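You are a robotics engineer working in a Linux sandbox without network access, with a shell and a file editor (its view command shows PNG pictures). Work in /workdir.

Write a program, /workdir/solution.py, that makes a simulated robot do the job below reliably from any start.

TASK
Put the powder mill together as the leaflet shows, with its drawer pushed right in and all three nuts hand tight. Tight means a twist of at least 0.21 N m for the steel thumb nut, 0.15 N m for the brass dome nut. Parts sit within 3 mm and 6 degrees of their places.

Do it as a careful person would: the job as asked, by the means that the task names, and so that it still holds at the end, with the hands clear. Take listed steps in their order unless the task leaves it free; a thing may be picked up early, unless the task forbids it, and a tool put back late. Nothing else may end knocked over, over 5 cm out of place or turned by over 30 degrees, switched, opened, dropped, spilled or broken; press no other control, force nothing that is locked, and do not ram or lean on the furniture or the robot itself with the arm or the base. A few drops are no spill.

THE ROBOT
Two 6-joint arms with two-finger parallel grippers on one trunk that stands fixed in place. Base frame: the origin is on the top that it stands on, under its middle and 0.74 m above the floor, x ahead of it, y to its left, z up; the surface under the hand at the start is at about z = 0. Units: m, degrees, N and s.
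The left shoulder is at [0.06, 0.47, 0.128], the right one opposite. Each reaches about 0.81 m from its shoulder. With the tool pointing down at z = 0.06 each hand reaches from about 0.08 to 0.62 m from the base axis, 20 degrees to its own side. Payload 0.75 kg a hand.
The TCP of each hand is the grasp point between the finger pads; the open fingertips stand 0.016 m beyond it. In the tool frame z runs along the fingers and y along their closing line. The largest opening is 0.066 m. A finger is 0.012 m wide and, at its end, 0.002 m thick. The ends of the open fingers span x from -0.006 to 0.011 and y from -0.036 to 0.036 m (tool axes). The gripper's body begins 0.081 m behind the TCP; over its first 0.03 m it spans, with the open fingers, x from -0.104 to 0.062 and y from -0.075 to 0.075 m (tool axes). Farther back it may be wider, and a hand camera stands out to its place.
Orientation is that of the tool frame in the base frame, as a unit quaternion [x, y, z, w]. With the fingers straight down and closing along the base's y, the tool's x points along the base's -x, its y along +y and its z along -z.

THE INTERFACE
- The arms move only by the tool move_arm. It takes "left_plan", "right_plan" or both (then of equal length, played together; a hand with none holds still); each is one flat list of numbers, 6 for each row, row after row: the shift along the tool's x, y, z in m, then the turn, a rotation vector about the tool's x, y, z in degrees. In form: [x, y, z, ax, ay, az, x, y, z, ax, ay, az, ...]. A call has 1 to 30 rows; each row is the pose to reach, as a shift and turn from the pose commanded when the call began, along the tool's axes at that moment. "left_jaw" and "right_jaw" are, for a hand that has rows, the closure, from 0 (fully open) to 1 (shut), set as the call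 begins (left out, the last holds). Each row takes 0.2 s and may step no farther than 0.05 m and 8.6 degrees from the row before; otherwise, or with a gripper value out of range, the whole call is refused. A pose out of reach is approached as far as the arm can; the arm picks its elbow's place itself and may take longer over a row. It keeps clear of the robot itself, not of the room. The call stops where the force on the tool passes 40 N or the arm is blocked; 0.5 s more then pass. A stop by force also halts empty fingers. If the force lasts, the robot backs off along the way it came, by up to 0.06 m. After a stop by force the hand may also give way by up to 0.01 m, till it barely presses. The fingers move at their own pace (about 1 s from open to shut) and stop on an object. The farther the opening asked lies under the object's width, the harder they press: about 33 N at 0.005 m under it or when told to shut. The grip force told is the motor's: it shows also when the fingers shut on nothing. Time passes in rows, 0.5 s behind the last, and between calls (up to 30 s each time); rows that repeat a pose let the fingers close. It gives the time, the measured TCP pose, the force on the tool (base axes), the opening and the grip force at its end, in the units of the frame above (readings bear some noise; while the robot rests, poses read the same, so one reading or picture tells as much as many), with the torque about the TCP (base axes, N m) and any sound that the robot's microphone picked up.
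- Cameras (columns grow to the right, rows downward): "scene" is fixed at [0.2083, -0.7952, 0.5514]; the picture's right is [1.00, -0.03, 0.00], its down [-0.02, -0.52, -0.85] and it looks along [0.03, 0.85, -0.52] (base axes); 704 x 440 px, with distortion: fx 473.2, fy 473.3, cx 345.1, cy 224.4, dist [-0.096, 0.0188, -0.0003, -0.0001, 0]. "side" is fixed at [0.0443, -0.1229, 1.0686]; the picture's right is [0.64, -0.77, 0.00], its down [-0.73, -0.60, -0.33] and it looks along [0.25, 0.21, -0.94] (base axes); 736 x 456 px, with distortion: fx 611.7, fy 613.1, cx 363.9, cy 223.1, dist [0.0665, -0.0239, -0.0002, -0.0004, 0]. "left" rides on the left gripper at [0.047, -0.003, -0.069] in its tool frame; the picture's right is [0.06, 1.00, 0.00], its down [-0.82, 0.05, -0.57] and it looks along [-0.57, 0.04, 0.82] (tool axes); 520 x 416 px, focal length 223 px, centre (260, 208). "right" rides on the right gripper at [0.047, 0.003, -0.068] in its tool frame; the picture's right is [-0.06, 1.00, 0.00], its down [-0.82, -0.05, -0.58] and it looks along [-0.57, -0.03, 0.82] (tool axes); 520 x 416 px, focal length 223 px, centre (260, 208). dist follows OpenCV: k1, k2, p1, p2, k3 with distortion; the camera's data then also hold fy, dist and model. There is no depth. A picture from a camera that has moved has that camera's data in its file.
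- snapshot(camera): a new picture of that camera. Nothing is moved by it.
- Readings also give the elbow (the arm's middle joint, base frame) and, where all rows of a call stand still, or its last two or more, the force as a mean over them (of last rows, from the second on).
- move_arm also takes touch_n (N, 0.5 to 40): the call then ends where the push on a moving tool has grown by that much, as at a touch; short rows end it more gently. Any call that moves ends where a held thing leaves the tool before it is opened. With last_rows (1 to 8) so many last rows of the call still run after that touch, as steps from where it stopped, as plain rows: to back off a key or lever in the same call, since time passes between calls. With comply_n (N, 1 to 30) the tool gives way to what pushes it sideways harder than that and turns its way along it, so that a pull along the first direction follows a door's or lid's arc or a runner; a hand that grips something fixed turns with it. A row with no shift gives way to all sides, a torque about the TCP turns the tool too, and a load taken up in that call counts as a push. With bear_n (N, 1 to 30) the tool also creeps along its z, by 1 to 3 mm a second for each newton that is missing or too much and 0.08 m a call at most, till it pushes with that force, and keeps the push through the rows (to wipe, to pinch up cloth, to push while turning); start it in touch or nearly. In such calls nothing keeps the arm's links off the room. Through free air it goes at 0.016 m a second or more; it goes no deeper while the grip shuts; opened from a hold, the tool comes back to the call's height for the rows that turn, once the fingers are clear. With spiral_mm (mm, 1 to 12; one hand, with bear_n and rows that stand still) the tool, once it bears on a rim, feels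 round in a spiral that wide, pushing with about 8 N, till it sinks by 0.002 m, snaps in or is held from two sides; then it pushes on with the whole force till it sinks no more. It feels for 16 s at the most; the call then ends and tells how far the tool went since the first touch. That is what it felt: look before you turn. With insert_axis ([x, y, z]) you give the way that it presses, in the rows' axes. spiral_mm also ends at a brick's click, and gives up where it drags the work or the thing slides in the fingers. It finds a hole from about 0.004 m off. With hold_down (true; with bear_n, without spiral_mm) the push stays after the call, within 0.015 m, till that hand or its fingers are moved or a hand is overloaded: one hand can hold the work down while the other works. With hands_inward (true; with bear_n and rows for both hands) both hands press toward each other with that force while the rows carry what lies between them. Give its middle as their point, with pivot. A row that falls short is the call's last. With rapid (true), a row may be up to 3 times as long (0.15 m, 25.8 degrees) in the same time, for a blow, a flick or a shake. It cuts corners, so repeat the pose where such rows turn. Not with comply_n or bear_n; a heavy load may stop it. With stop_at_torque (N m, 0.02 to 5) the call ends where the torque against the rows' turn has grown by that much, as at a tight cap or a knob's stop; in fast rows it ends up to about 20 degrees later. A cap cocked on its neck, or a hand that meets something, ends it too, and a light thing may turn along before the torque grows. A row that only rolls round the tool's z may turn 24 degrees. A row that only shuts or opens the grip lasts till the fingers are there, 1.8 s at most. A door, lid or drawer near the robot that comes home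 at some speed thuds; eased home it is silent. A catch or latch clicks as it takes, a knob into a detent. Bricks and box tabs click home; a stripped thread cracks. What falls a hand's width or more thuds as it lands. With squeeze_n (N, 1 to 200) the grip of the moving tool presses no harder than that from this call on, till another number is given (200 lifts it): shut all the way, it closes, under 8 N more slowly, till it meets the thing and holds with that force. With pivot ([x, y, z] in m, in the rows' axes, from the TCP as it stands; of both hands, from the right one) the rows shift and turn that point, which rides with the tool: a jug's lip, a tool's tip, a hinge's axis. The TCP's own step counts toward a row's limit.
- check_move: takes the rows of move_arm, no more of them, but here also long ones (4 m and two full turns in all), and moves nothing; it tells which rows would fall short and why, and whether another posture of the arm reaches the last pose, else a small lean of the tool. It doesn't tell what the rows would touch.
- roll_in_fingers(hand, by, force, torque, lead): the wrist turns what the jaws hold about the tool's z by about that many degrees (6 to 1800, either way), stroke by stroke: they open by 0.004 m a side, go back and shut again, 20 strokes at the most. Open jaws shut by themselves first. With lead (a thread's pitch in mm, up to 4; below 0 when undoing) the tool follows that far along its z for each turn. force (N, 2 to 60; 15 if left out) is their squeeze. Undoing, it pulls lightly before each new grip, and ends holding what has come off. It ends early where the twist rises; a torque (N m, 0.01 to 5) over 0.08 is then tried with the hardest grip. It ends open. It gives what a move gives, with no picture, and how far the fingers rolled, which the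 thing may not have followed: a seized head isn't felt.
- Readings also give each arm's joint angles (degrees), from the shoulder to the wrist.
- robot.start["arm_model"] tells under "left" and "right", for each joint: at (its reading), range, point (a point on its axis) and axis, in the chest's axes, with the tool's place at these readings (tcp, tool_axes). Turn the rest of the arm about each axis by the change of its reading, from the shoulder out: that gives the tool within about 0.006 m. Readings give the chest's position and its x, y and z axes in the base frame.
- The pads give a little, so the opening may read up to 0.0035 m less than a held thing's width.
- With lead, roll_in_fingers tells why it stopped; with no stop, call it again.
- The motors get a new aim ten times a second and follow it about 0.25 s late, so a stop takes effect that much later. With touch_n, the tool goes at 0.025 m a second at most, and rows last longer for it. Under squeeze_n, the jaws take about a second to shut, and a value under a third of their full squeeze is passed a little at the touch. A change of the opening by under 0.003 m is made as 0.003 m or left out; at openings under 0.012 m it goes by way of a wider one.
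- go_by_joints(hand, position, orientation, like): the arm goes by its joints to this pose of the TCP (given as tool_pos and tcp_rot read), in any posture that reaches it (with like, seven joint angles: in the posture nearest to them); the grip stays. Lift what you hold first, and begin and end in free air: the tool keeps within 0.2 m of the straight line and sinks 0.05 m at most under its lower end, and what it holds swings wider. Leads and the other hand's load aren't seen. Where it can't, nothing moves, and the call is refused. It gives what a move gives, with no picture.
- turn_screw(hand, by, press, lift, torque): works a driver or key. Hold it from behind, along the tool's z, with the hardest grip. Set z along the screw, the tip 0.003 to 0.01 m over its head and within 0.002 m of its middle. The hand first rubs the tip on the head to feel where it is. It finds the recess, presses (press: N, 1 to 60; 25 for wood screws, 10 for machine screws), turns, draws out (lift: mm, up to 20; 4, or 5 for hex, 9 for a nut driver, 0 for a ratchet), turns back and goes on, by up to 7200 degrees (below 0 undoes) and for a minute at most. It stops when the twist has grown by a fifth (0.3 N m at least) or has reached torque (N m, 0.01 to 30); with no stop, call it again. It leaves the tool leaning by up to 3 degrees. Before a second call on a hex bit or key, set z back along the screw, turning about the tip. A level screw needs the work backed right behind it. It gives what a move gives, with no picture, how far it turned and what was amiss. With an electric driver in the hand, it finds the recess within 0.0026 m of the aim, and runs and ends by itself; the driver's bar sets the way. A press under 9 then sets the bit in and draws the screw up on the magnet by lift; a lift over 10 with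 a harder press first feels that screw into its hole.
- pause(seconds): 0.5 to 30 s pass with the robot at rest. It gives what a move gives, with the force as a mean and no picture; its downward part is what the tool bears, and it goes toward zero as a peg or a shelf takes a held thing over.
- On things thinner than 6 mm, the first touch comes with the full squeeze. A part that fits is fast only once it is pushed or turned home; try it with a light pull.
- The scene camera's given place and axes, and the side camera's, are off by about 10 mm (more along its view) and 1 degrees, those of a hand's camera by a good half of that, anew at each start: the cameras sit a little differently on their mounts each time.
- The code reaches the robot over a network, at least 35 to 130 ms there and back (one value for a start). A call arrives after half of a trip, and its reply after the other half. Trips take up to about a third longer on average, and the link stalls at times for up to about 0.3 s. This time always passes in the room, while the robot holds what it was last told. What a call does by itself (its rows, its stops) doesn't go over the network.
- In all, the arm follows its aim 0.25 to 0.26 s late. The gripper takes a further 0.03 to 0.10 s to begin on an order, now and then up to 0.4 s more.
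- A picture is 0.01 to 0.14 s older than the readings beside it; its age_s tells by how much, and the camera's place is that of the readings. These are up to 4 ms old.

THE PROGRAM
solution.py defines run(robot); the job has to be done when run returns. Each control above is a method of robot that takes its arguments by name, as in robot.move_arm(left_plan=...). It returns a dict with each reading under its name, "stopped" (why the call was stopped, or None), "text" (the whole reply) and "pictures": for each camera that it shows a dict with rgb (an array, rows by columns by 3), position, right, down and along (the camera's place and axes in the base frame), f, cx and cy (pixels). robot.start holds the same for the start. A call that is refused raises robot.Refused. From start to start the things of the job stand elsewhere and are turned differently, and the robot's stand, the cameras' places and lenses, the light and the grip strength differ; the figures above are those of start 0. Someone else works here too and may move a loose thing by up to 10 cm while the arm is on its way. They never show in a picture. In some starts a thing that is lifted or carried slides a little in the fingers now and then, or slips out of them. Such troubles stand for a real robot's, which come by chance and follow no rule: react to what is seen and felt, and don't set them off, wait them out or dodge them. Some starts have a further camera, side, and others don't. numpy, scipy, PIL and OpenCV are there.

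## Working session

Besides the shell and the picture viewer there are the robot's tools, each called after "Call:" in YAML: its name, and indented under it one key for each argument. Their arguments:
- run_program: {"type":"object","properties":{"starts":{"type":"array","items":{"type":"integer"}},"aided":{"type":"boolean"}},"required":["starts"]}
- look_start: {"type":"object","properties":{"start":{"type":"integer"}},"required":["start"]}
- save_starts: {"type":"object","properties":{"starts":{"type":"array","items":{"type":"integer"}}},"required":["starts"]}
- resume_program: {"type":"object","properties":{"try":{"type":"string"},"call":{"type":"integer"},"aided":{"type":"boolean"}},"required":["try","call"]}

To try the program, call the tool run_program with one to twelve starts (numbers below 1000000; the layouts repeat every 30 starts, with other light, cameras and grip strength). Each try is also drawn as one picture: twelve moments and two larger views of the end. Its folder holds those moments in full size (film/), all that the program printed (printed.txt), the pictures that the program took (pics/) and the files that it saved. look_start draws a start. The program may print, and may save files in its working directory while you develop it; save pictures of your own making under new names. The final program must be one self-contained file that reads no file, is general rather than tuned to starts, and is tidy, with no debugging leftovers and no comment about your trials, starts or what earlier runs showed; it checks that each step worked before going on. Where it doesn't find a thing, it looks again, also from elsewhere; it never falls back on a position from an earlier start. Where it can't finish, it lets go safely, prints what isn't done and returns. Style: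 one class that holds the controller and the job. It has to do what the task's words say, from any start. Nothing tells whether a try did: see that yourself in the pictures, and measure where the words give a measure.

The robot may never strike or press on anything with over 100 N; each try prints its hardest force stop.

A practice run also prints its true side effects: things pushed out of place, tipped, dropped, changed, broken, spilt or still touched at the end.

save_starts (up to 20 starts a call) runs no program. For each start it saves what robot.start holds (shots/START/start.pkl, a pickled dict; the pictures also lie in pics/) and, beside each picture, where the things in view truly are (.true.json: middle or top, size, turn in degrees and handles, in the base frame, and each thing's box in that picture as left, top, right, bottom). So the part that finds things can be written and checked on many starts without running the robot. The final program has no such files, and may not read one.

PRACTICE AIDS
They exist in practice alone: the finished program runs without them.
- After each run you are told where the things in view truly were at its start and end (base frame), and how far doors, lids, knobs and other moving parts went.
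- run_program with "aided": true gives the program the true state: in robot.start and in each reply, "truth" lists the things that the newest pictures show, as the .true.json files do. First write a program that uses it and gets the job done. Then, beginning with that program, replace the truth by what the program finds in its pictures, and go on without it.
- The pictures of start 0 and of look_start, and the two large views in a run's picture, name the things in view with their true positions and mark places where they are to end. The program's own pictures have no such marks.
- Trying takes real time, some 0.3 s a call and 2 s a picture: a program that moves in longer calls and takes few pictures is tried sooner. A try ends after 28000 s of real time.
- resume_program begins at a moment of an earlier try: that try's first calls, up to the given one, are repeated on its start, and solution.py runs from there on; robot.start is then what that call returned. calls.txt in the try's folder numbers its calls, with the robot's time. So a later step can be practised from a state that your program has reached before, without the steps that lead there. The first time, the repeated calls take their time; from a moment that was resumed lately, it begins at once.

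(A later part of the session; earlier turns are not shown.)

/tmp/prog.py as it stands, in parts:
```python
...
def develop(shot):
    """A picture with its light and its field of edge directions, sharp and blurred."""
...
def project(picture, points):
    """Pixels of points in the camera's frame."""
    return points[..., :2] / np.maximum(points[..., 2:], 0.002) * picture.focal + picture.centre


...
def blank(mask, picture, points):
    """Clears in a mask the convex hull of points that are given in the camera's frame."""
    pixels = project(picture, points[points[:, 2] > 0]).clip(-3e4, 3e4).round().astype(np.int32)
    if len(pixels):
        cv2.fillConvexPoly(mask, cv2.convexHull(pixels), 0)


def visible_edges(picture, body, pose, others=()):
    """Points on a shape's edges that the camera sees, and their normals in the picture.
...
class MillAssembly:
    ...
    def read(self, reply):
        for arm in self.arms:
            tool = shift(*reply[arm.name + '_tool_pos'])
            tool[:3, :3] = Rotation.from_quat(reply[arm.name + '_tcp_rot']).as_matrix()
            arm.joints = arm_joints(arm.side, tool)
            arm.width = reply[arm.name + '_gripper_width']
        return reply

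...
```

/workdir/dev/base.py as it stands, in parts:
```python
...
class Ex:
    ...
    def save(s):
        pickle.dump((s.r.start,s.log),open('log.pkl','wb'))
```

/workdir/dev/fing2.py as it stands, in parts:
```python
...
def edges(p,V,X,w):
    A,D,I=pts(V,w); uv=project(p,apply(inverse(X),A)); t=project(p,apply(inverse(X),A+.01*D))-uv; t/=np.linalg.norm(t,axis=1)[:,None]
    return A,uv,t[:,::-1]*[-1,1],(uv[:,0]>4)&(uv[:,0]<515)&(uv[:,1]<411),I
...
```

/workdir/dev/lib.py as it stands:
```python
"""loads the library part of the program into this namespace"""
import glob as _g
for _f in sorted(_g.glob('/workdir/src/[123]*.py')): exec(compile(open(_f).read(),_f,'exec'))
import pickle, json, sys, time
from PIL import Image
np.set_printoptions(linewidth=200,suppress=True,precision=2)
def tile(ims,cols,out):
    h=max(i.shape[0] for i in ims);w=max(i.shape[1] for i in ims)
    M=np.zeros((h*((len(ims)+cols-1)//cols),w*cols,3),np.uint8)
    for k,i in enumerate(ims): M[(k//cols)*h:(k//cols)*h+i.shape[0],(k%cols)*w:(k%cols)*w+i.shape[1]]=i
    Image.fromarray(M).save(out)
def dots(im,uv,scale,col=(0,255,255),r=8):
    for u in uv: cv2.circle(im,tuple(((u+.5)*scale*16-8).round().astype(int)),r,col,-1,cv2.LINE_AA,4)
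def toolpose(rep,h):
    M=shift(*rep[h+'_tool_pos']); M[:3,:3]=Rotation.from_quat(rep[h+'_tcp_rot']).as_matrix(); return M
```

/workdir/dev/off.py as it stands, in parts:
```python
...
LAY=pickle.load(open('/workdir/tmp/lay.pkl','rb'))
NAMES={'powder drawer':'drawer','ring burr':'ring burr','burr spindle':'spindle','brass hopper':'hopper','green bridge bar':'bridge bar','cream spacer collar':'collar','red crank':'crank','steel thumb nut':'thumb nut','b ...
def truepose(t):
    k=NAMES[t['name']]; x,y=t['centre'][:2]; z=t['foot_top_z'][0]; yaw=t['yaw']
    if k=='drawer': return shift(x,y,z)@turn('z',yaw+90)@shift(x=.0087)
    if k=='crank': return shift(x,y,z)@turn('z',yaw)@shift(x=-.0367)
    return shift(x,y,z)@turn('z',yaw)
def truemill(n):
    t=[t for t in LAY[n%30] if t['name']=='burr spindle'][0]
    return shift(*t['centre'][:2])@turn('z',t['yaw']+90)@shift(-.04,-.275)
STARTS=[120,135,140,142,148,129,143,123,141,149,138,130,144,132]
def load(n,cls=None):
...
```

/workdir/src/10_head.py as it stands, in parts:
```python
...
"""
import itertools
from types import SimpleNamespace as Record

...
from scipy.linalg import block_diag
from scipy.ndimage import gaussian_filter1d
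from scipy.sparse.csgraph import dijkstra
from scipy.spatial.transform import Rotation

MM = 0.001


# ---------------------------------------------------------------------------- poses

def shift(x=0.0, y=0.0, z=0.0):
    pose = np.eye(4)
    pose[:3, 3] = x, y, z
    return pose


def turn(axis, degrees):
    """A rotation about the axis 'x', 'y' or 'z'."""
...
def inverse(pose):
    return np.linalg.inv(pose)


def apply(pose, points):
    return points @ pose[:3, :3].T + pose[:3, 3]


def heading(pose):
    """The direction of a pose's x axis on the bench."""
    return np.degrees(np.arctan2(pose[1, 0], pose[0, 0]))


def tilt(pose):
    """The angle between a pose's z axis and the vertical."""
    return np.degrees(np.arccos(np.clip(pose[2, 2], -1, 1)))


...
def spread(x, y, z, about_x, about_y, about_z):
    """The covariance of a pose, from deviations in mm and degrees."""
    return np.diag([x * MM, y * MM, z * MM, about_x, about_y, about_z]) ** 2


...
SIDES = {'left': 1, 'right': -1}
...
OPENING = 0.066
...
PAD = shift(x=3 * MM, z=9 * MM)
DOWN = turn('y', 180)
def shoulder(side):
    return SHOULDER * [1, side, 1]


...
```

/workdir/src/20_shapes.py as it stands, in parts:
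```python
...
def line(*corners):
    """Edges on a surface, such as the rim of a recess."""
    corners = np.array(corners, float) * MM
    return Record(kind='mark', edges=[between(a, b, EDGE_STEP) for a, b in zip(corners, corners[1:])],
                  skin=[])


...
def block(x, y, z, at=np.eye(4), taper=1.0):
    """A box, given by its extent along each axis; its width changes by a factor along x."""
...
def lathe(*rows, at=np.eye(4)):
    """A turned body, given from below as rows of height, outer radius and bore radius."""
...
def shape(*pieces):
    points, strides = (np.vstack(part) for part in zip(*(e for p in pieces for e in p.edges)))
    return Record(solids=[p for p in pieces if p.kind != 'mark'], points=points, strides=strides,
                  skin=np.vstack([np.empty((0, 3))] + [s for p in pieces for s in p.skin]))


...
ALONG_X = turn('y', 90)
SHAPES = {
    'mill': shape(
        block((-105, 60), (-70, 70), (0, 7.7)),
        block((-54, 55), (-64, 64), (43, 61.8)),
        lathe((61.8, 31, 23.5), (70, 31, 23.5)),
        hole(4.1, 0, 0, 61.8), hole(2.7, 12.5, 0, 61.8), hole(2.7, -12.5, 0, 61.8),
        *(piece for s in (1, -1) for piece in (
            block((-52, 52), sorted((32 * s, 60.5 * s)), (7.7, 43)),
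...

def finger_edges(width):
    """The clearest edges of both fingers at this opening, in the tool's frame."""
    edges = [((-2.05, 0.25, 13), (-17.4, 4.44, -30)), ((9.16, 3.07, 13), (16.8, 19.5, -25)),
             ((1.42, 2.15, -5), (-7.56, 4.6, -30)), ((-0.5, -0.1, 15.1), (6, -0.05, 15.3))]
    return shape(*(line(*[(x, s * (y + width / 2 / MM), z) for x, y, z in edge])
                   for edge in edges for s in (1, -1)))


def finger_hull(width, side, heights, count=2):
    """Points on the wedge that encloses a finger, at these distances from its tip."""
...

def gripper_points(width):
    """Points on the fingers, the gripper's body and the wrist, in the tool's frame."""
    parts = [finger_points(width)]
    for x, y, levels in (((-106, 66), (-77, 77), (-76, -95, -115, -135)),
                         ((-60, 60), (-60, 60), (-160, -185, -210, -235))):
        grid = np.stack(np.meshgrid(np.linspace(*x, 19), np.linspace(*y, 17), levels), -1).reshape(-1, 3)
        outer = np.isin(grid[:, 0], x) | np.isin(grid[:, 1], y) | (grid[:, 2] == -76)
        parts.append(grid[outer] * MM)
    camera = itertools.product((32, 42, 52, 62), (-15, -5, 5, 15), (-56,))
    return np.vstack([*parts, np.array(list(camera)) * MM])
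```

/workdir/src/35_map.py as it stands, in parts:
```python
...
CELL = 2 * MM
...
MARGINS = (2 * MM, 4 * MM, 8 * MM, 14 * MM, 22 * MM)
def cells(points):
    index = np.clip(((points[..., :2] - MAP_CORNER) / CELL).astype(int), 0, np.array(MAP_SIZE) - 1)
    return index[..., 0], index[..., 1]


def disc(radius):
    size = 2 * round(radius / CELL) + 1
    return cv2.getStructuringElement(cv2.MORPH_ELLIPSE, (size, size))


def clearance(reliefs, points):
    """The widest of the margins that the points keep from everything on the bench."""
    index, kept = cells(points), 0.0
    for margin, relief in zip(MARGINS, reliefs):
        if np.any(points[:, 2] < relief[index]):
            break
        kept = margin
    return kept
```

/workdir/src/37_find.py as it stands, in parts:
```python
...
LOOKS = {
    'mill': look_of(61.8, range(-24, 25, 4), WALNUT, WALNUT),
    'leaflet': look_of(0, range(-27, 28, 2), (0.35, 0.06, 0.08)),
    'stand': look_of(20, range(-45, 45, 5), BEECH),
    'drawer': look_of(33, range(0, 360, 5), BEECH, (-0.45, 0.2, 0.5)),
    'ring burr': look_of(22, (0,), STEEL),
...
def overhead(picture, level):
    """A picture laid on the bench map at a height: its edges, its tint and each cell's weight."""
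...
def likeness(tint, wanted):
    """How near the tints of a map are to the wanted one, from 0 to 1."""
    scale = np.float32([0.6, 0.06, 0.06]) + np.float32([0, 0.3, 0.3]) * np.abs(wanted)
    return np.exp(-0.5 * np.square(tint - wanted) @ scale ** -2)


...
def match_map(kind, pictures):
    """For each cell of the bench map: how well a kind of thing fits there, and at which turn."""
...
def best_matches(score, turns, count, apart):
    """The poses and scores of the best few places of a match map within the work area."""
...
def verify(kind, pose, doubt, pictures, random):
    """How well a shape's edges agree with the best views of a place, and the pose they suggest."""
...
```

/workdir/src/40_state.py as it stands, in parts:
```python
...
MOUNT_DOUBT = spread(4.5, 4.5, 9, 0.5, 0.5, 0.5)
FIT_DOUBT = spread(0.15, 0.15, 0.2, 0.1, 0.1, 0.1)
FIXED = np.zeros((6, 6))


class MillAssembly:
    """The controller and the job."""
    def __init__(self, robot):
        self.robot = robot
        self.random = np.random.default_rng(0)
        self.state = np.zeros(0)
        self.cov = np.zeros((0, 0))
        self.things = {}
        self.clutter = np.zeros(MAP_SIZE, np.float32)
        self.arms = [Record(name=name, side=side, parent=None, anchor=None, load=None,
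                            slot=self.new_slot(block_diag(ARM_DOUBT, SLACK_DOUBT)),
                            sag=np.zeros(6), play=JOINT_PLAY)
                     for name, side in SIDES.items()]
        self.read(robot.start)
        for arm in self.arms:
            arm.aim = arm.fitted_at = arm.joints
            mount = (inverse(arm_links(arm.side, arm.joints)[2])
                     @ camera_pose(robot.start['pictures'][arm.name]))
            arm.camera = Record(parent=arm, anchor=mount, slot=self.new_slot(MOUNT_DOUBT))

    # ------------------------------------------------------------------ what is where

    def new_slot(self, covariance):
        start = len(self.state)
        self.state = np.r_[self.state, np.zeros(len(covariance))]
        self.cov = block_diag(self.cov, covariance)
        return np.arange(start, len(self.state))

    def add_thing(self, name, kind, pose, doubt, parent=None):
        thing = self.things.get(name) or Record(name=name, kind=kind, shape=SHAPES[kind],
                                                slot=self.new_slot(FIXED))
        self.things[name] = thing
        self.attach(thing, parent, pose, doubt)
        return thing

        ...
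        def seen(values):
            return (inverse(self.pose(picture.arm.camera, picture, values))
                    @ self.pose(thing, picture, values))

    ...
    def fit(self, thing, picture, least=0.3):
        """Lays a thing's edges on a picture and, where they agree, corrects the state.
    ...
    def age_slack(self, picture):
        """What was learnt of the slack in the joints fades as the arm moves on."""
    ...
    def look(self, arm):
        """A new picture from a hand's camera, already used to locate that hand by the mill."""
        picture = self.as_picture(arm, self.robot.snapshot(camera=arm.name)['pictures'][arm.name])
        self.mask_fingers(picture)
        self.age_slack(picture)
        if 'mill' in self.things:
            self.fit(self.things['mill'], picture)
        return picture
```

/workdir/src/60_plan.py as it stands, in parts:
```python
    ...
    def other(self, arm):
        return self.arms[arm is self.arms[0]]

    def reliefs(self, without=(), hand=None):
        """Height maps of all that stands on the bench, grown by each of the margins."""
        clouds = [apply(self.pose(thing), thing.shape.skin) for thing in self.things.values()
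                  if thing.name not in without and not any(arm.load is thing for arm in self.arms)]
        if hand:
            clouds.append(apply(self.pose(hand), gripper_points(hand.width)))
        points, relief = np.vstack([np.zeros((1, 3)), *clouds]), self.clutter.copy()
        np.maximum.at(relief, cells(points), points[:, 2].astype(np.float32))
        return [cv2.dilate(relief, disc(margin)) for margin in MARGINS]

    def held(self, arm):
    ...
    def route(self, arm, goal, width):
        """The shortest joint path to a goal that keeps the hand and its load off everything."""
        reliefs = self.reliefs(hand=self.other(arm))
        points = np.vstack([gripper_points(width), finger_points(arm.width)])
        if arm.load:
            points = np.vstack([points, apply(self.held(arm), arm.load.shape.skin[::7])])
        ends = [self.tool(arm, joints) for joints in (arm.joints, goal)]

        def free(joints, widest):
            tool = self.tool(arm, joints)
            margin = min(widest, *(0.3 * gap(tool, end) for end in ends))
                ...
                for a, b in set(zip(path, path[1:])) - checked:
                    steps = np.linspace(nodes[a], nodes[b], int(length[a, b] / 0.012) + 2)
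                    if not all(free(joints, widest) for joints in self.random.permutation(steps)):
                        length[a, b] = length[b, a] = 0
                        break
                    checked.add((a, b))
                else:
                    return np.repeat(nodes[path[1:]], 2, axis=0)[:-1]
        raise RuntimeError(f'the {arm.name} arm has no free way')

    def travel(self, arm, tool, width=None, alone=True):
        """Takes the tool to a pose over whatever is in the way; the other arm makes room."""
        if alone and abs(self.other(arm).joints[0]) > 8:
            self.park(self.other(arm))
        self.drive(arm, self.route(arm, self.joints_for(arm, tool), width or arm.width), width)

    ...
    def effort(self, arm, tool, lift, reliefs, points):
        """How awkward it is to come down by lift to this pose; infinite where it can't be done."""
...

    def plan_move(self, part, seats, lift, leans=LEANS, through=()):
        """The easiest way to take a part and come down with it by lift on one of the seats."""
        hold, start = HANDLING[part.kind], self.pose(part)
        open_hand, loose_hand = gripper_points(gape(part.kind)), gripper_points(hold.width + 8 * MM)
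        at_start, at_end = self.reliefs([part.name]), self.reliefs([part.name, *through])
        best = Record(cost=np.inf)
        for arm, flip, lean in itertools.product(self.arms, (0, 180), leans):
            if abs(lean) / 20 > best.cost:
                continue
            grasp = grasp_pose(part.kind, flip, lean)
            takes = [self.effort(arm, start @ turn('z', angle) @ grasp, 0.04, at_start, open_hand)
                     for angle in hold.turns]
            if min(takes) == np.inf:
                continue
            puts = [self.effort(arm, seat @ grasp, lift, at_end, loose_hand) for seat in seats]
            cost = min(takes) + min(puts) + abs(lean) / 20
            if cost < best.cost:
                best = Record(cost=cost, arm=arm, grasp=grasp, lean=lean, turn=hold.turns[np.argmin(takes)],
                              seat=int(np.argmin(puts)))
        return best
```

View /workdir/tmp/a.png

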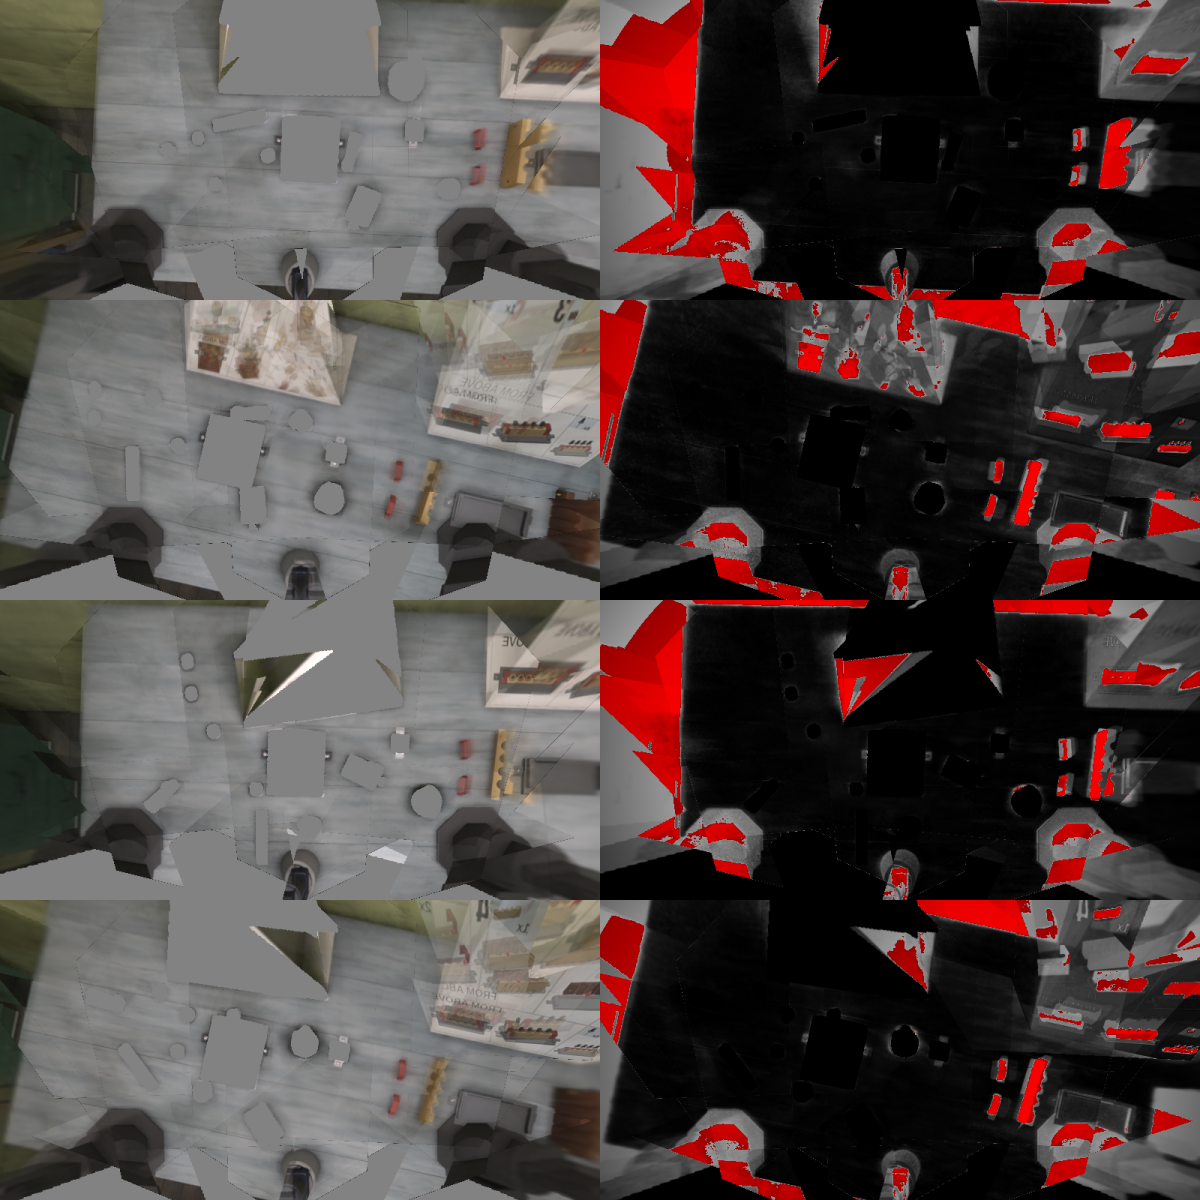

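```bash
cd /workdir; cp -r src tmp/src_v1; python - <<'E'
p='src/10_head.py'; s=open(p).read()
s=s.replace("from scipy.ndimage import gaussian_filter1d\n","from scipy.ndimage import gaussian_filter1d\nfrom scipy.optimize import linear_sum_assignment\n")
s=s.replace('''MM = 0.001

''','''MM = 0.001


class Mishap(Exception):
    """A step has gone wrong, and may be tried again."""

''',1)
s=s.replace('''def tilt(pose):''','''def wrapped(degrees):
    return (degrees + 180) % 360 - 180


def tilt(pose):''')
open(p,'w').write(s)

p='src/20_shapes.py'; s=open(p).read()
s=s.replace("""SHAPES = {
    'mill'""","""SHAPES = {
    'trunk': shape(
        lathe((0, 50, 0), (35, 50, 0), (35, 32, 0), (90, 32, 0)),
        lathe((0, 22, 0), (450, 22, 0), at=shift(-0.01, 0, 0.09) @ turn('y', -17)),
        *(lathe((0, 90, 0), (15, 90, 0), (15, 60, 0), (180, 60, 0), at=shift(*shoulder(side)[:2]))
          for side in SIDES.values())),
    'mill'""")
open(p,'w').write(s)
E
cat > src/36_parts.py <<'E'

# ---------------------------------------------------------------------------- the parts

ANY_TURN = range(0, 360, 15)
HEX_TURNS = range(0, 360, 60)
LEANS = (0, 10, -10, 20, -20, 30, -30, 40, -40, 50, -50, 60, -60)


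def pinch(point, width, floor, cost=0):
    """A way to hold a part.

    point lies between the pads, width is the thickness there and floor the least height of the
    fingertips, in mm of the part's frame; cost counts against it in planning.
    """
    return Record(point=np.array(point) * MM, width=width * MM, floor=floor * MM, cost=cost)


def handling(turns, level, entries, *pinches, onto=(), thread=0):
    """How a part is put in.

    turns leave it looking the same, and level is the height of its seat in the mill. entries
    are the heights over the seat at which it meets something, onto the parts that it slides
    over and thread the way that it is screwed down, all in mm.
    """
    return Record(turns=turns, level=level * MM, entries=np.array(entries) * MM, pinches=pinches,
                  onto=onto, thread=thread * MM)


HANDLING = {
    'drawer': handling((0,), 7.7, (58, 0), pinch((-10, 0, 24), 55.4, 12),
                       pinch((-32, 0, 24), 55.4, 12, cost=2), pinch((25, 0, 24), 55.4, 12, cost=2)),
    'ring burr': handling(ANY_TURN, 62, (22, 8), pinch((0, 0, 16), 45, 10)),
    'spindle': handling(HEX_TURNS, 50, (36, 12), pinch((0, 0, 119), 9, 100)),
    'hopper': handling(ANY_TURN, 70, (122, 51, 14), pinch((0, 41.4, 46), 3.2, 39)),
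    'bridge bar': handling((0, 180), 130, (61, 47, 27), pinch((0, 0, 6), 22, 2),
                           pinch((28, 0, 6), 22, 2, cost=4), pinch((55, 0, 6), 22, 2, cost=7)),
    'thumb nut': handling(ANY_TURN, 142, (15,), pinch((0, 0, 7), 27.6, 2), thread=7),
    'collar': handling(ANY_TURN, 142, (49, 35), pinch((0, 0, 10), 24, 3)),
    'crank': handling((0,), 160, (31, 18), pinch((2, 0, 7), 24.5, 2), pinch((35, 0, 6), 21, 2, cost=3),
                      pinch((75.3, 0, 31), 22, 22, cost=5)),
    'dome nut': handling(ANY_TURN, 178, (13,), pinch((0, 0, 7), 25, 2), thread=7),
}
KNOB = pinch((-59, 0, 18.8), 17.4, 5)
LOOSE_PARTS = ('drawer', 'ring burr', 'hopper', 'bridge bar', 'thumb nut 1', 'thumb nut 2', 'collar',
               'crank', 'dome nut')


def kind_of(name):
    return name.rstrip(' 12')


def grasp_pose(hold, flip, lean):
    """The pose of the TCP in a part's frame, with the tool leaning about its closing line."""
    grasp = shift(*hold.point) @ turn('z', flip) @ turn('y', lean) @ DOWN @ inverse(PAD)
    lowest = apply(grasp, finger_hull(0, 1, (0, 20)))[:, 2].min()
    return shift(z=max(0, hold.floor - lowest)) @ grasp


def gape(hold):
    """The opening with which the fingers come down round a part."""
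    return min(OPENING, hold.width + 15 * MM)


def ajar(hold):
    """The opening with which the fingers let go."""
    return min(OPENING, hold.width + 9 * MM)

E
python - <<'E'
p='/workdir/src/36_parts.py'; s=open(p).read()
s=s.replace("*pinches, onto=(), thread=0","*pinches, thread=0").replace("""    are the heights over the seat at which it meets something, onto the parts that it slides
    over and thread the way that it is screwed down, all in mm.""","""    are the heights over the seat at which it meets something, and thread is the way that it
    is screwed down, all in mm.""").replace("""pinches=pinches,
                  onto=onto, thread""","""pinches=pinches,
                  thread""")
open(p,'w').write(s)

p='/workdir/src/37_find.py'; s=open(p).read()
s+='''

def candidates(kind, count, pictures, random):
    """The likeliest poses of a kind of thing, each with a score, by its look and its edges."""
    size = np.ptp(SHAPES[kind].skin, axis=0).max()
    error = max(2.5, 0.02 * size / MM)
    doubt = spread(error, error, 0, 0, 0, 3 * (len(LOOKS[kind].turns) > 1))
    for pose, match in best_matches(*match_map(kind, pictures), count, max(0.02, size / 4)):
        for flip in (0, 180) if kind == 'drawer' else (0,):
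            agreement, better = verify(kind, pose @ turn('z', flip), doubt, pictures, random)
            yield match * agreement ** 2, better


def clutter_map(pictures, known):
    """The height of whatever doesn't look like the bench and lies outside the known cells.

    Nothing is taken to stand lower than 0.05 m, and broad things as rising steeply beyond that.
    """
    odd, total = 0, 0.03
    for picture in pictures:
        _, tint, weight = overhead(picture, 0.01)
        odd, total = odd + weight * (1 - likeness(tint / 1.6, np.zeros(3))), total + weight
    found = np.uint8((odd / total > 0.22) & ~known)
    found[:cells(np.array([0.1, 0]))[0]] = 0
    found = cv2.morphologyEx(found, cv2.MORPH_OPEN, disc(6 * MM))
    found = cv2.morphologyEx(found, cv2.MORPH_CLOSE, disc(12 * MM))
    depth = cv2.distanceTransform(found, cv2.DIST_L2, 3) * CELL
    return found * np.clip(2.7 * depth, 0.05, 0.24)
'''
open(p,'w').write(s)
E
cat > src/65_survey.py <<'E'
    # ------------------------------------------------------------------ looking over the bench

    def tour(self):
        """Pictures of the whole bench by both hands, each time from somewhat different places."""
        nudge = shift(*self.random.uniform(-0.02, 0.02, 2)), turn('z', self.random.uniform(-10, 10))
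        pictures = []
        for arm in sorted(self.arms, key=lambda arm: -abs(arm.joints[0])):
            for x, y, inward, lean in VIEWS:
                self.travel(arm, nudge[0] @ shift(x, arm.side * y, 0.28) @ nudge[1]
                            @ turn('z', -arm.side * inward) @ turn('y', -lean) @ DOWN, OPENING)
                pictures.append(self.look(arm))
        return pictures

    def cover(self, pictures, things):
        """Blanks things in pictures, so that a search doesn't mistake them for something else."""
        for picture, thing in itertools.product(pictures, things):
            pose = inverse(picture.camera) @ self.pose(thing)
            for solid in thing.shape.solids:
                blank(picture.free, picture, apply(pose, np.vstack(solid.skin)[::7]))

    def locate(self, names, pictures):
        """Gives each of these things the place that suits it best, if all of them are seen."""
        kinds, places = [kind_of(name) for name in names], []
        for kind in dict.fromkeys(kinds):
            for score, pose in candidates(kind, kinds.count(kind) + 3, pictures, self.random):
                near = [place for place in places if np.linalg.norm(place.at - pose[:2, 3]) < 0.018]
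                if not near:
                    places.append(Record(at=pose[:2, 3], scores={}, poses={}))
                place = near[0] if near else places[-1]
                if score > place.scores.get(kind, 0):
                    place.scores[kind], place.poses[kind] = score, pose
        table = np.array([[place.scores.get(kind, 0) for place in places] for kind in kinds])
        missing = list(names)
        for row, column in zip(*linear_sum_assignment(table, maximize=True)):
            if table[row, column] > 0.08:
                self.add_thing(names[row], kinds[row], places[column].poses[kinds[row]], FIXED)
                missing.remove(names[row])
        if missing:
            raise Mishap('not seen: ' + ', '.join(missing))
        self.cover(pictures, [self.things[name] for name in names])

    def calibrate(self, pictures):
        """Finds the mill, and from it the errors of both arms."""
        state, cov = self.state.copy(), self.cov.copy()
        for pose, _ in best_matches(*match_map('mill', pictures), 3, 0.02):
            mill = self.add_thing('mill', 'mill', pose, spread(15, 15, 0, 0, 0, 4))
            fitted = []
            for picture in pictures:
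                self.age_slack(picture)
                fitted += [picture.arm.name] if self.fit(mill, picture, least=0.4) else []
            if all(fitted.count(name) >= 3 for name in SIDES):
                break
            self.state, self.cov = state.copy(), cov.copy()
            del self.things['mill']
        else:
            raise Mishap('not seen: the mill')
        for picture in pictures:
            self.age_slack(picture)
            self.fit(mill, picture)
            picture.camera = self.pose(picture.arm.camera, picture)

    def survey(self):
        """Finds the mill, the leaflet, the parts and whatever else stands on the bench."""
        pictures = self.tour()
        if 'mill' not in self.things:
            self.calibrate(pictures)
        self.cover(pictures, [self.things['mill'], self.things['trunk']])
        self.locate(['leaflet'], pictures)
        self.locate(['stand', *LOOSE_PARTS], pictures)
        stand, across = self.pose(self.things['stand']), heading(self.pose(self.things['mill'])) + 90
        spindle = self.add_thing('spindle', 'spindle', shift(*stand[:2, 3], 7.5 * MM) @ turn('z', across), FIXED)
        self.cover(pictures, [spindle])
        self.clutter = clutter_map(pictures, cv2.dilate(self.relief(), disc(0.025)) > 0)

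    def search(self):
        """Looks over the bench again for the parts that aren't in the mill yet."""
        names = [name for name in LOOSE_PARTS if self.things[name].parent is None]
        if names:
            pictures = self.tour()
            self.cover(pictures, [thing for name, thing in self.things.items() if name not in names])
            self.locate(names, pictures)

E
python - <<'E'
p='/workdir/src/40_state.py'; s=open(p).read()
s=s.replace("FIXED = np.zeros((6, 6))\n","""FIXED = np.zeros((6, 6))
VIEWS = ((0.27, 0.1, 90, 0), (0.37, 0.2, 90, 0), (0.32, 0.3, 0, 8), (0.24, 0.22, -35, 0),
         (0.16, 0.2, 0, 0), (0.28, 0.45, 80, 0))
""")
s=s.replace("""            arm.camera = Record(parent=arm, anchor=mount, slot=self.new_slot(MOUNT_DOUBT))
""","""            arm.camera = Record(parent=arm, anchor=mount, slot=self.new_slot(MOUNT_DOUBT))
        self.add_thing('trunk', 'trunk', np.eye(4), FIXED)
""")
s=s.replace("""            self.fit(self.things['mill'], picture)
        return picture""","""            self.fit(self.things['mill'], picture)
        picture.camera = self.pose(arm.camera, picture)
        return picture""")
open(p,'w').write(s)
p='/workdir/src/60_plan.py'; s=open(p).read()
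s=s.replace('''    def reliefs(self, without=(), hand=None):
        """Height maps of all that stands on the bench, grown by each of the margins."""
        clouds = [apply(self.pose(thing), thing.shape.skin) for thing in self.things.values()
                  if thing.name not in without and not any(arm.load is thing for arm in self.arms)]
''','''    def relief(self, without=None, hand=None):
        """The height map of all that stands on the bench, and of a hand above it."""
        clouds = [apply(self.pose(thing), thing.shape.skin) for thing in self.things.values()
                  if thing is not without and not any(arm.load is thing for arm in self.arms)]
''').replace('''        points, relief = np.vstack([np.zeros((1, 3)), *clouds]), self.clutter.copy()
        np.maximum.at(relief, cells(points), points[:, 2].astype(np.float32))
        return [cv2.dilate(relief, disc(margin)) for margin in MARGINS]
''','''        points, relief = np.vstack(clouds), self.clutter.copy()
        np.maximum.at(relief, cells(points), points[:, 2].astype(np.float32))
        return relief
''').replace("reliefs = self.reliefs(hand=self.other(arm))","reliefs = grown(self.relief(hand=self.other(arm)))").replace("raise RuntimeError","raise Mishap")
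s=s[:s.index("    def plan_move")]
s+='''    def grips(self, holds):
        """All the ways to hold a part by these pinches."""
        return [Record(arm=arm, hold=hold, grasp=grasp_pose(hold, flip, lean), cost=hold.cost + abs(lean) / 20)
                for arm, hold, flip, lean in itertools.product(self.arms, holds, (0, 180), LEANS)]

    def easiest(self, grip, poses, lift, reliefs, opening):
        """The least effort of a grip at any of these poses of the part, and which pose that is."""
        points = gripper_points(opening(grip.hold))
        return min((self.effort(grip.arm, pose @ grip.grasp, lift, reliefs, points), k)
                   for k, pose in enumerate(poses))

    def rate_grips(self, part, seats, lift, holds):
        """The grips, each with its effort of taking the part and of coming down on the best seat."""
        reliefs, grips = grown(self.relief(without=part)), self.grips(holds)
        turns = HANDLING[part.kind].turns
        lying = [self.pose(part) @ turn('z', angle) for angle in turns]
        for grip in grips:
            grip.take, which = self.easiest(grip, lying, 0.04, reliefs, gape)
            grip.turn = turns[which]
            grip.put, grip.seat = self.easiest(grip, seats, lift, reliefs, ajar) if seats else (0, None)
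        return grips

    def free_spots(self, part, origin):
        """Poses at which a part would stand well apart from everything, the nearest first."""
        relief = self.relief(without=part)
        relief[cells(apply(self.pose(self.things['mill']), DOORWAY))] = 1
        taken, turns = cv2.dilate(relief, disc(0.035)) > 0, HANDLING[part.kind].turns
        spots = [shift(x, y) @ turn('z', angle)
                 for x in np.arange(0.14, 0.47, 0.04) for y in np.arange(-0.44, 0.45, 0.04)
                 for angle in range(0, 360 // len(turns), 30)]
        return sorted((spot for spot in spots if not taken[cells(apply(spot, part.shape.skin[::5]))].any()),
                      key=lambda spot: np.linalg.norm(spot[:3, 3] - origin))

    def plan_relay(self, part, grips, onward=True):
        """The best grip and spot for moving a part on the bench, with the effort of going on."""
        def best_few(effort):
            usable = sorted((grip for grip in grips if effort(grip) < np.inf), key=effort)
            return [grip for arm in self.arms for grip in [grip for grip in usable if grip.arm is arm][:4]]

        def least(few, effort, poses, opening):
            options = [(effort(grip), *self.easiest(grip, poses, 0.04, reliefs, opening), grip) for grip in few]
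            return min(((own + there, k, grip) for own, there, k, grip in options),
                       key=lambda option: option[0], default=(np.inf, 0, None))

        def taking(grip):
            return grip.cost + grip.take

        def putting(grip):
            return grip.cost + grip.put

        reliefs, origin = grown(self.relief(without=part)), self.pose(part)[:3, 3]
        takers, putters, best = best_few(taking), best_few(putting), Record(cost=np.inf)
        if not (takers and putters):
            return best
        floor = min(map(taking, takers)) + 0.6 + onward * (min(map(putting, putters)) + 0.6)
        turns = HANDLING[part.kind].turns
        for spot in self.free_spots(part, origin):
            way = 5 * np.linalg.norm(spot[:3, 3] - origin)
            if floor + way > best.cost:
                break
            poses = [spot @ turn('z', angle) for angle in turns[::1 + len(turns) // 20]]
            cost, which, grip = least(takers, taking, poses, ajar)
            if onward and cost < best.cost:
                cost += least(putters, putting, poses, gape)[0]
            if cost + way < best.cost:
                best = Record(cost=cost + way, grip=grip, spot=poses[which])
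        return best

'''
open(p,'w').write(s)
p='/workdir/src/35_map.py'; s=open(p).read()
s=s.replace('''def clearance(''','''def grown(relief):
    """A height map, grown sideways by each of the margins."""
    return [cv2.dilate(relief, disc(margin)) for margin in MARGINS]


def clearance(''')
open(p,'w').write(s)
p='/workdir/src/20_shapes.py'; s=open(p).read()
s=s.replace('''def gripper_points(width):''','''@functools.lru_cache(maxsize=64)
def gripper_points(width):''').replace('''

def finger_edges(''','''DOORWAY = block((-185, -105), (-58, 58), (0, 1)).skin[0]


def finger_edges(''')
open(p,'w').write(s)
p='/workdir/src/10_head.py'; s=open(p).read()
s=s.replace("import itertools\n","import functools\nimport itertools\n")
open(p,'w').write(s)
E
cd dev; cat > sv3.py <<'E'
from off import *
out={}
for n in STARTS[int(sys.argv[1])::2]:
    t0=time.time(); s,pics=load(n); pics=pics[2:]
    for p in pics: p.camera=s.pose(p.arm.camera,p)
    s.tour=lambda:pics
    try: s.survey()
    except Mishap as m: print(n,m); continue
    o=[]
    for name,t in s.things.items():
        P=s.pose(t); k=t.kind
        T=[truepose(t) for t in LAY[n%30] if NAMES.get(t['name'])==k]+([truemill(n)] if k=='mill' else [])+([shift(*t['centre'][:2])@turn('z',t['yaw']+90) for t in LAY[n%30] if 'leaflet' in t['name']] if k=='leaflet' else [])
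        if not T: continue
        e=min(T,key=lambda M:np.linalg.norm((M-P)[:3,3])); da=wrapped(heading(P)-heading(e)); da=(da+90)%180-90 if k in('bridge bar','spindle') else da
        o.append(f'{k[:2]} {np.linalg.norm((e-P)[:3,3])*1000:.0f}'+(f',{da:.0f}' if k in('mill','leaflet','drawer','bridge bar','crank','spindle') else ''))
    print(n,' '.join(o),f'{time.time()-t0:.0f}s',flush=True); out[n]=(s.clutter,s.relief())
pickle.dump(out,open(f'/workdir/tmp/rel{sys.argv[1]}.pkl','wb'))
E
export OMP_NUM_THREADS=1 OPENBLAS_NUM_THREADS=1; python sv3.py 0 > ../tmp/o0 & python sv3.py 1 > ../tmp/o1; wait; cat ../tmp/o0 ../tmp/o1
python - <<'E'
import pickle,numpy as np,cv2
from PIL import Image
D={**pickle.load(open('/workdir/tmp/rel0.pkl','rb')),**pickle.load(open('/workdir/tmp/rel1.pkl','rb'))}
ims=[cv2.resize((np.dstack([r,r*(c==0),r*(c==0)])/.27).clip(0,1)[40:440][::-1]**.5*255,None,fx=.5,fy=.5,interpolation=cv2.INTER_AREA).astype(np.uint8) for c,r in D.values()]
ims+=[ims[0]*0]*(15-len(ims))
Image.fromarray(np.vstack([np.hstack(ims[k:k+3]) for k in range(0,15,3)])).save('/workdir/tmp/a.png')
E
```

```text
120 mi 3,-0 le 10,-2 dr 2,0 ri 2 ho 4 br 3,-0 th 3 th 3 co 3 cr 2,-0 do 3 sp 3,-0 31s
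140 mi 1,0 le 26,2 dr 1,0 ri 2 ho 1 br 2,1 th 3 th 3 co 1 cr 4,1 do 4 sp 2,0 31s
148 mi 1,-0 le 6,1 dr 2,-180 ri 3 ho 3 br 2,1 th 3 th 2 co 2 cr 2,-0 do 3 sp 3,-0 32s
143 mi 2,-0 le 6,1 dr 1,-1 ri 2 ho 2 br 2,-1 th 3 th 3 co 2 cr 3,-1 do 4 sp 3,-0 31s
141 mi 5,-1 le 22,-5 dr 5,-0 ri 9 ho 7 br 6,0 th 6 th 5 co 5 cr 4,-0 do 6 sp 8,-1 28s
138 mi 3,1 le 8,2 dr 7,1 ri 7 ho 5 br 3,1 th 5 th 3 co 2 cr 5,0 do 3 sp 7,1 31s
144 mi 1,-0 le 710,2 dr 2,1 ri 2 ho 3 br 2,0 th 2 th 3 co 2 cr 4,1 do 3 sp 2,-0 32s
135 mi 2,-0 le 666,1 dr 4,-1 ri 3 ho 3 br 4,-0 th 4 th 4 co 3 cr 5,-0 do 4 sp 4,-0 31s
142 mi 1,-0 le 8,-1 dr 3,-0 ri 1 ho 2 br 2,0 th 1 th 2 co 2 cr 2,-0 do 2 sp 2,-0 31s
129 mi 4,0 le 9,-0 dr 5,-0 ri 4 ho 2 br 4,-0 th 4 th 3 co 4 cr 5,-1 do 4 sp 3,0 32s
123 mi 1,-0 le 5,0 dr 1,-0 ri 2 ho 1 br 4,-0 th 3 th 2 co 3 cr 3,-1 do 3 sp 1,-0 31s
149 mi 3,0 le 26,2 dr 2,0 ri 0 ho 2 br 0,-1 th 0 th 1 co 1 cr 3,1 do 1 sp 2,0 28s
130 mi 5,-0 le 13,0 dr 7,-0 ri 8 ho 8 br 7,1 th 7 th 6 co 8 cr 7,-0 do 8 sp 7,-0 31s
132 mi 1,0 le 9,0 dr 0,0 ri 2 ho 1 br 1,-0 th 1 th 2 co 2 cr 1,0 do 2 sp 1,0 31s
```

View /workdir/tmp/a.png

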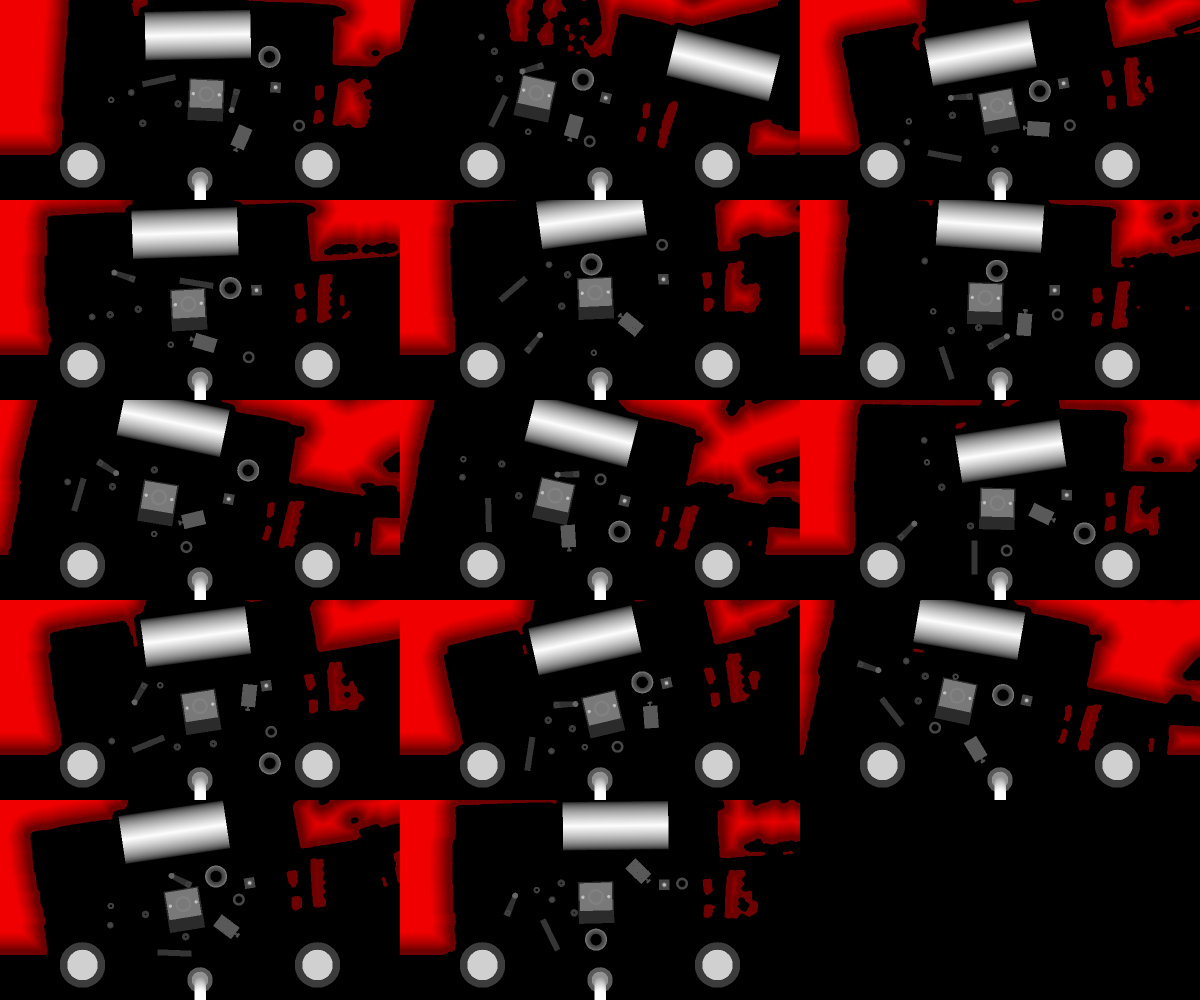

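```bash
cd /workdir/dev; cat > sv4.py <<'E'
from off import *
D=pickle.load(open('/workdir/tmp/cal0.pkl','rb'))
def pics(n):
    o=[]
    for r in D[n]:
        p=develop(dict(rgb=r[0],f=r[2],cx=r[3][0]+.5,cy=r[3][1]+.5)); p.camera=r[4]; p.free=r[1].copy(); o.append(p)
    return o
ims=[]
for n in (148,140):
    M=[truepose(t) for t in LAY[n%30] if NAMES.get(t['name'])=='drawer'][0]
    V=sorted(pics(n),key=lambda p:-len(visible_edges(p,SHAPES['drawer'],inverse(p.camera)@M)[0]))[:6]
    for p in V:
        u,v=project(p,apply(inverse(p.camera),M[:3,3])).astype(int).clip(0,[519,415])
        ims.append(cv2.resize(cv2.copyMakeBorder(p.rgb,65,65,65,65,0)[v:v+130,u:u+130],(260,260),interpolation=cv2.INTER_CUBIC))
top=np.vstack([np.hstack(ims[:6]),np.hstack(ims[6:])]); ims=[]
for n in (140,141,149):
    M=[shift(*t['centre'][:2])@turn('z',t['yaw']+90) for t in LAY[n%30] if 'mill leaflet' in t['name']][0]
    p=max(pics(n),key=lambda p:len(visible_edges(p,SHAPES['leaflet'],inverse(p.camera)@M)[0])); im=p.rgb.copy(); C=inverse(p.camera)@M
    dots(im,project(p,apply(C,visible_edges(p,SHAPES['leaflet'],C)[0]))[::3],1,r=12); ims.append(im)
Image.fromarray(np.vstack([top,np.hstack(ims)])).save('/workdir/tmp/a.png')
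E
python sv4.py
```

```text
Traceback (most recent call last):
  File "/workdir/dev/sv4.py", line 17, in <module>
    M=[shift(*t['centre'][:2])@turn('z',t['yaw']+90) for t in LAY[n%30] if 'mill leaflet' in t['name']][0]
      ~~~~~~~~~~~~~~~~~~~~~~~~~~~~~~~~~~~~~~~~~~~~~~~~~~~~~~~~~~~~~~~~~~~~~~~~~~~~~~~~~~~~~~~~~~~~~~~~~^^^
IndexError: list index out of range
```

View /workdir/tmp/a.png

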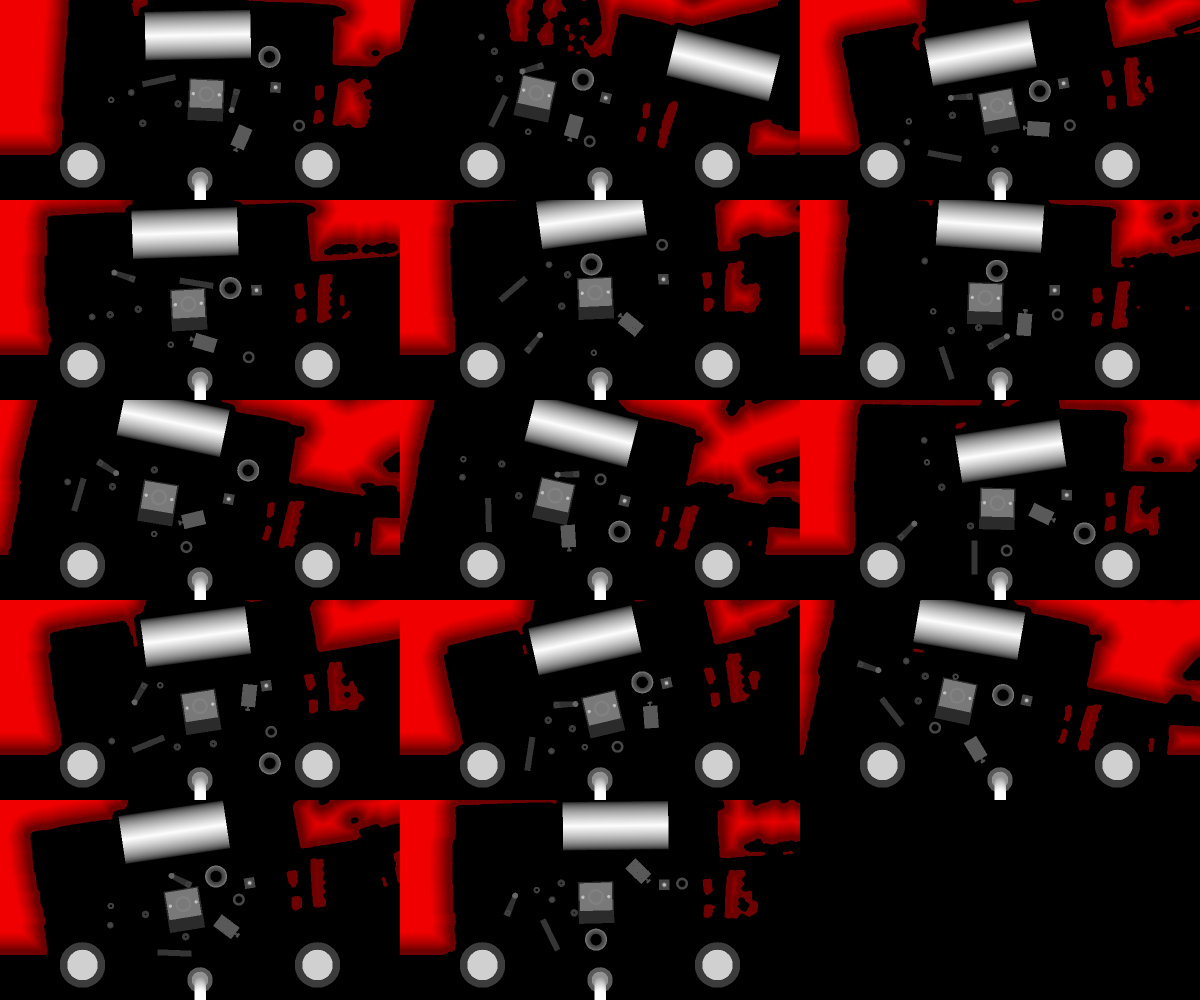

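```bash
cd /workdir/dev; sed -i 's/for n in (140,141,149)/for n in (120,141,142)/' sv4.py; python sv4.py && echo ok
```

```text
ok
```

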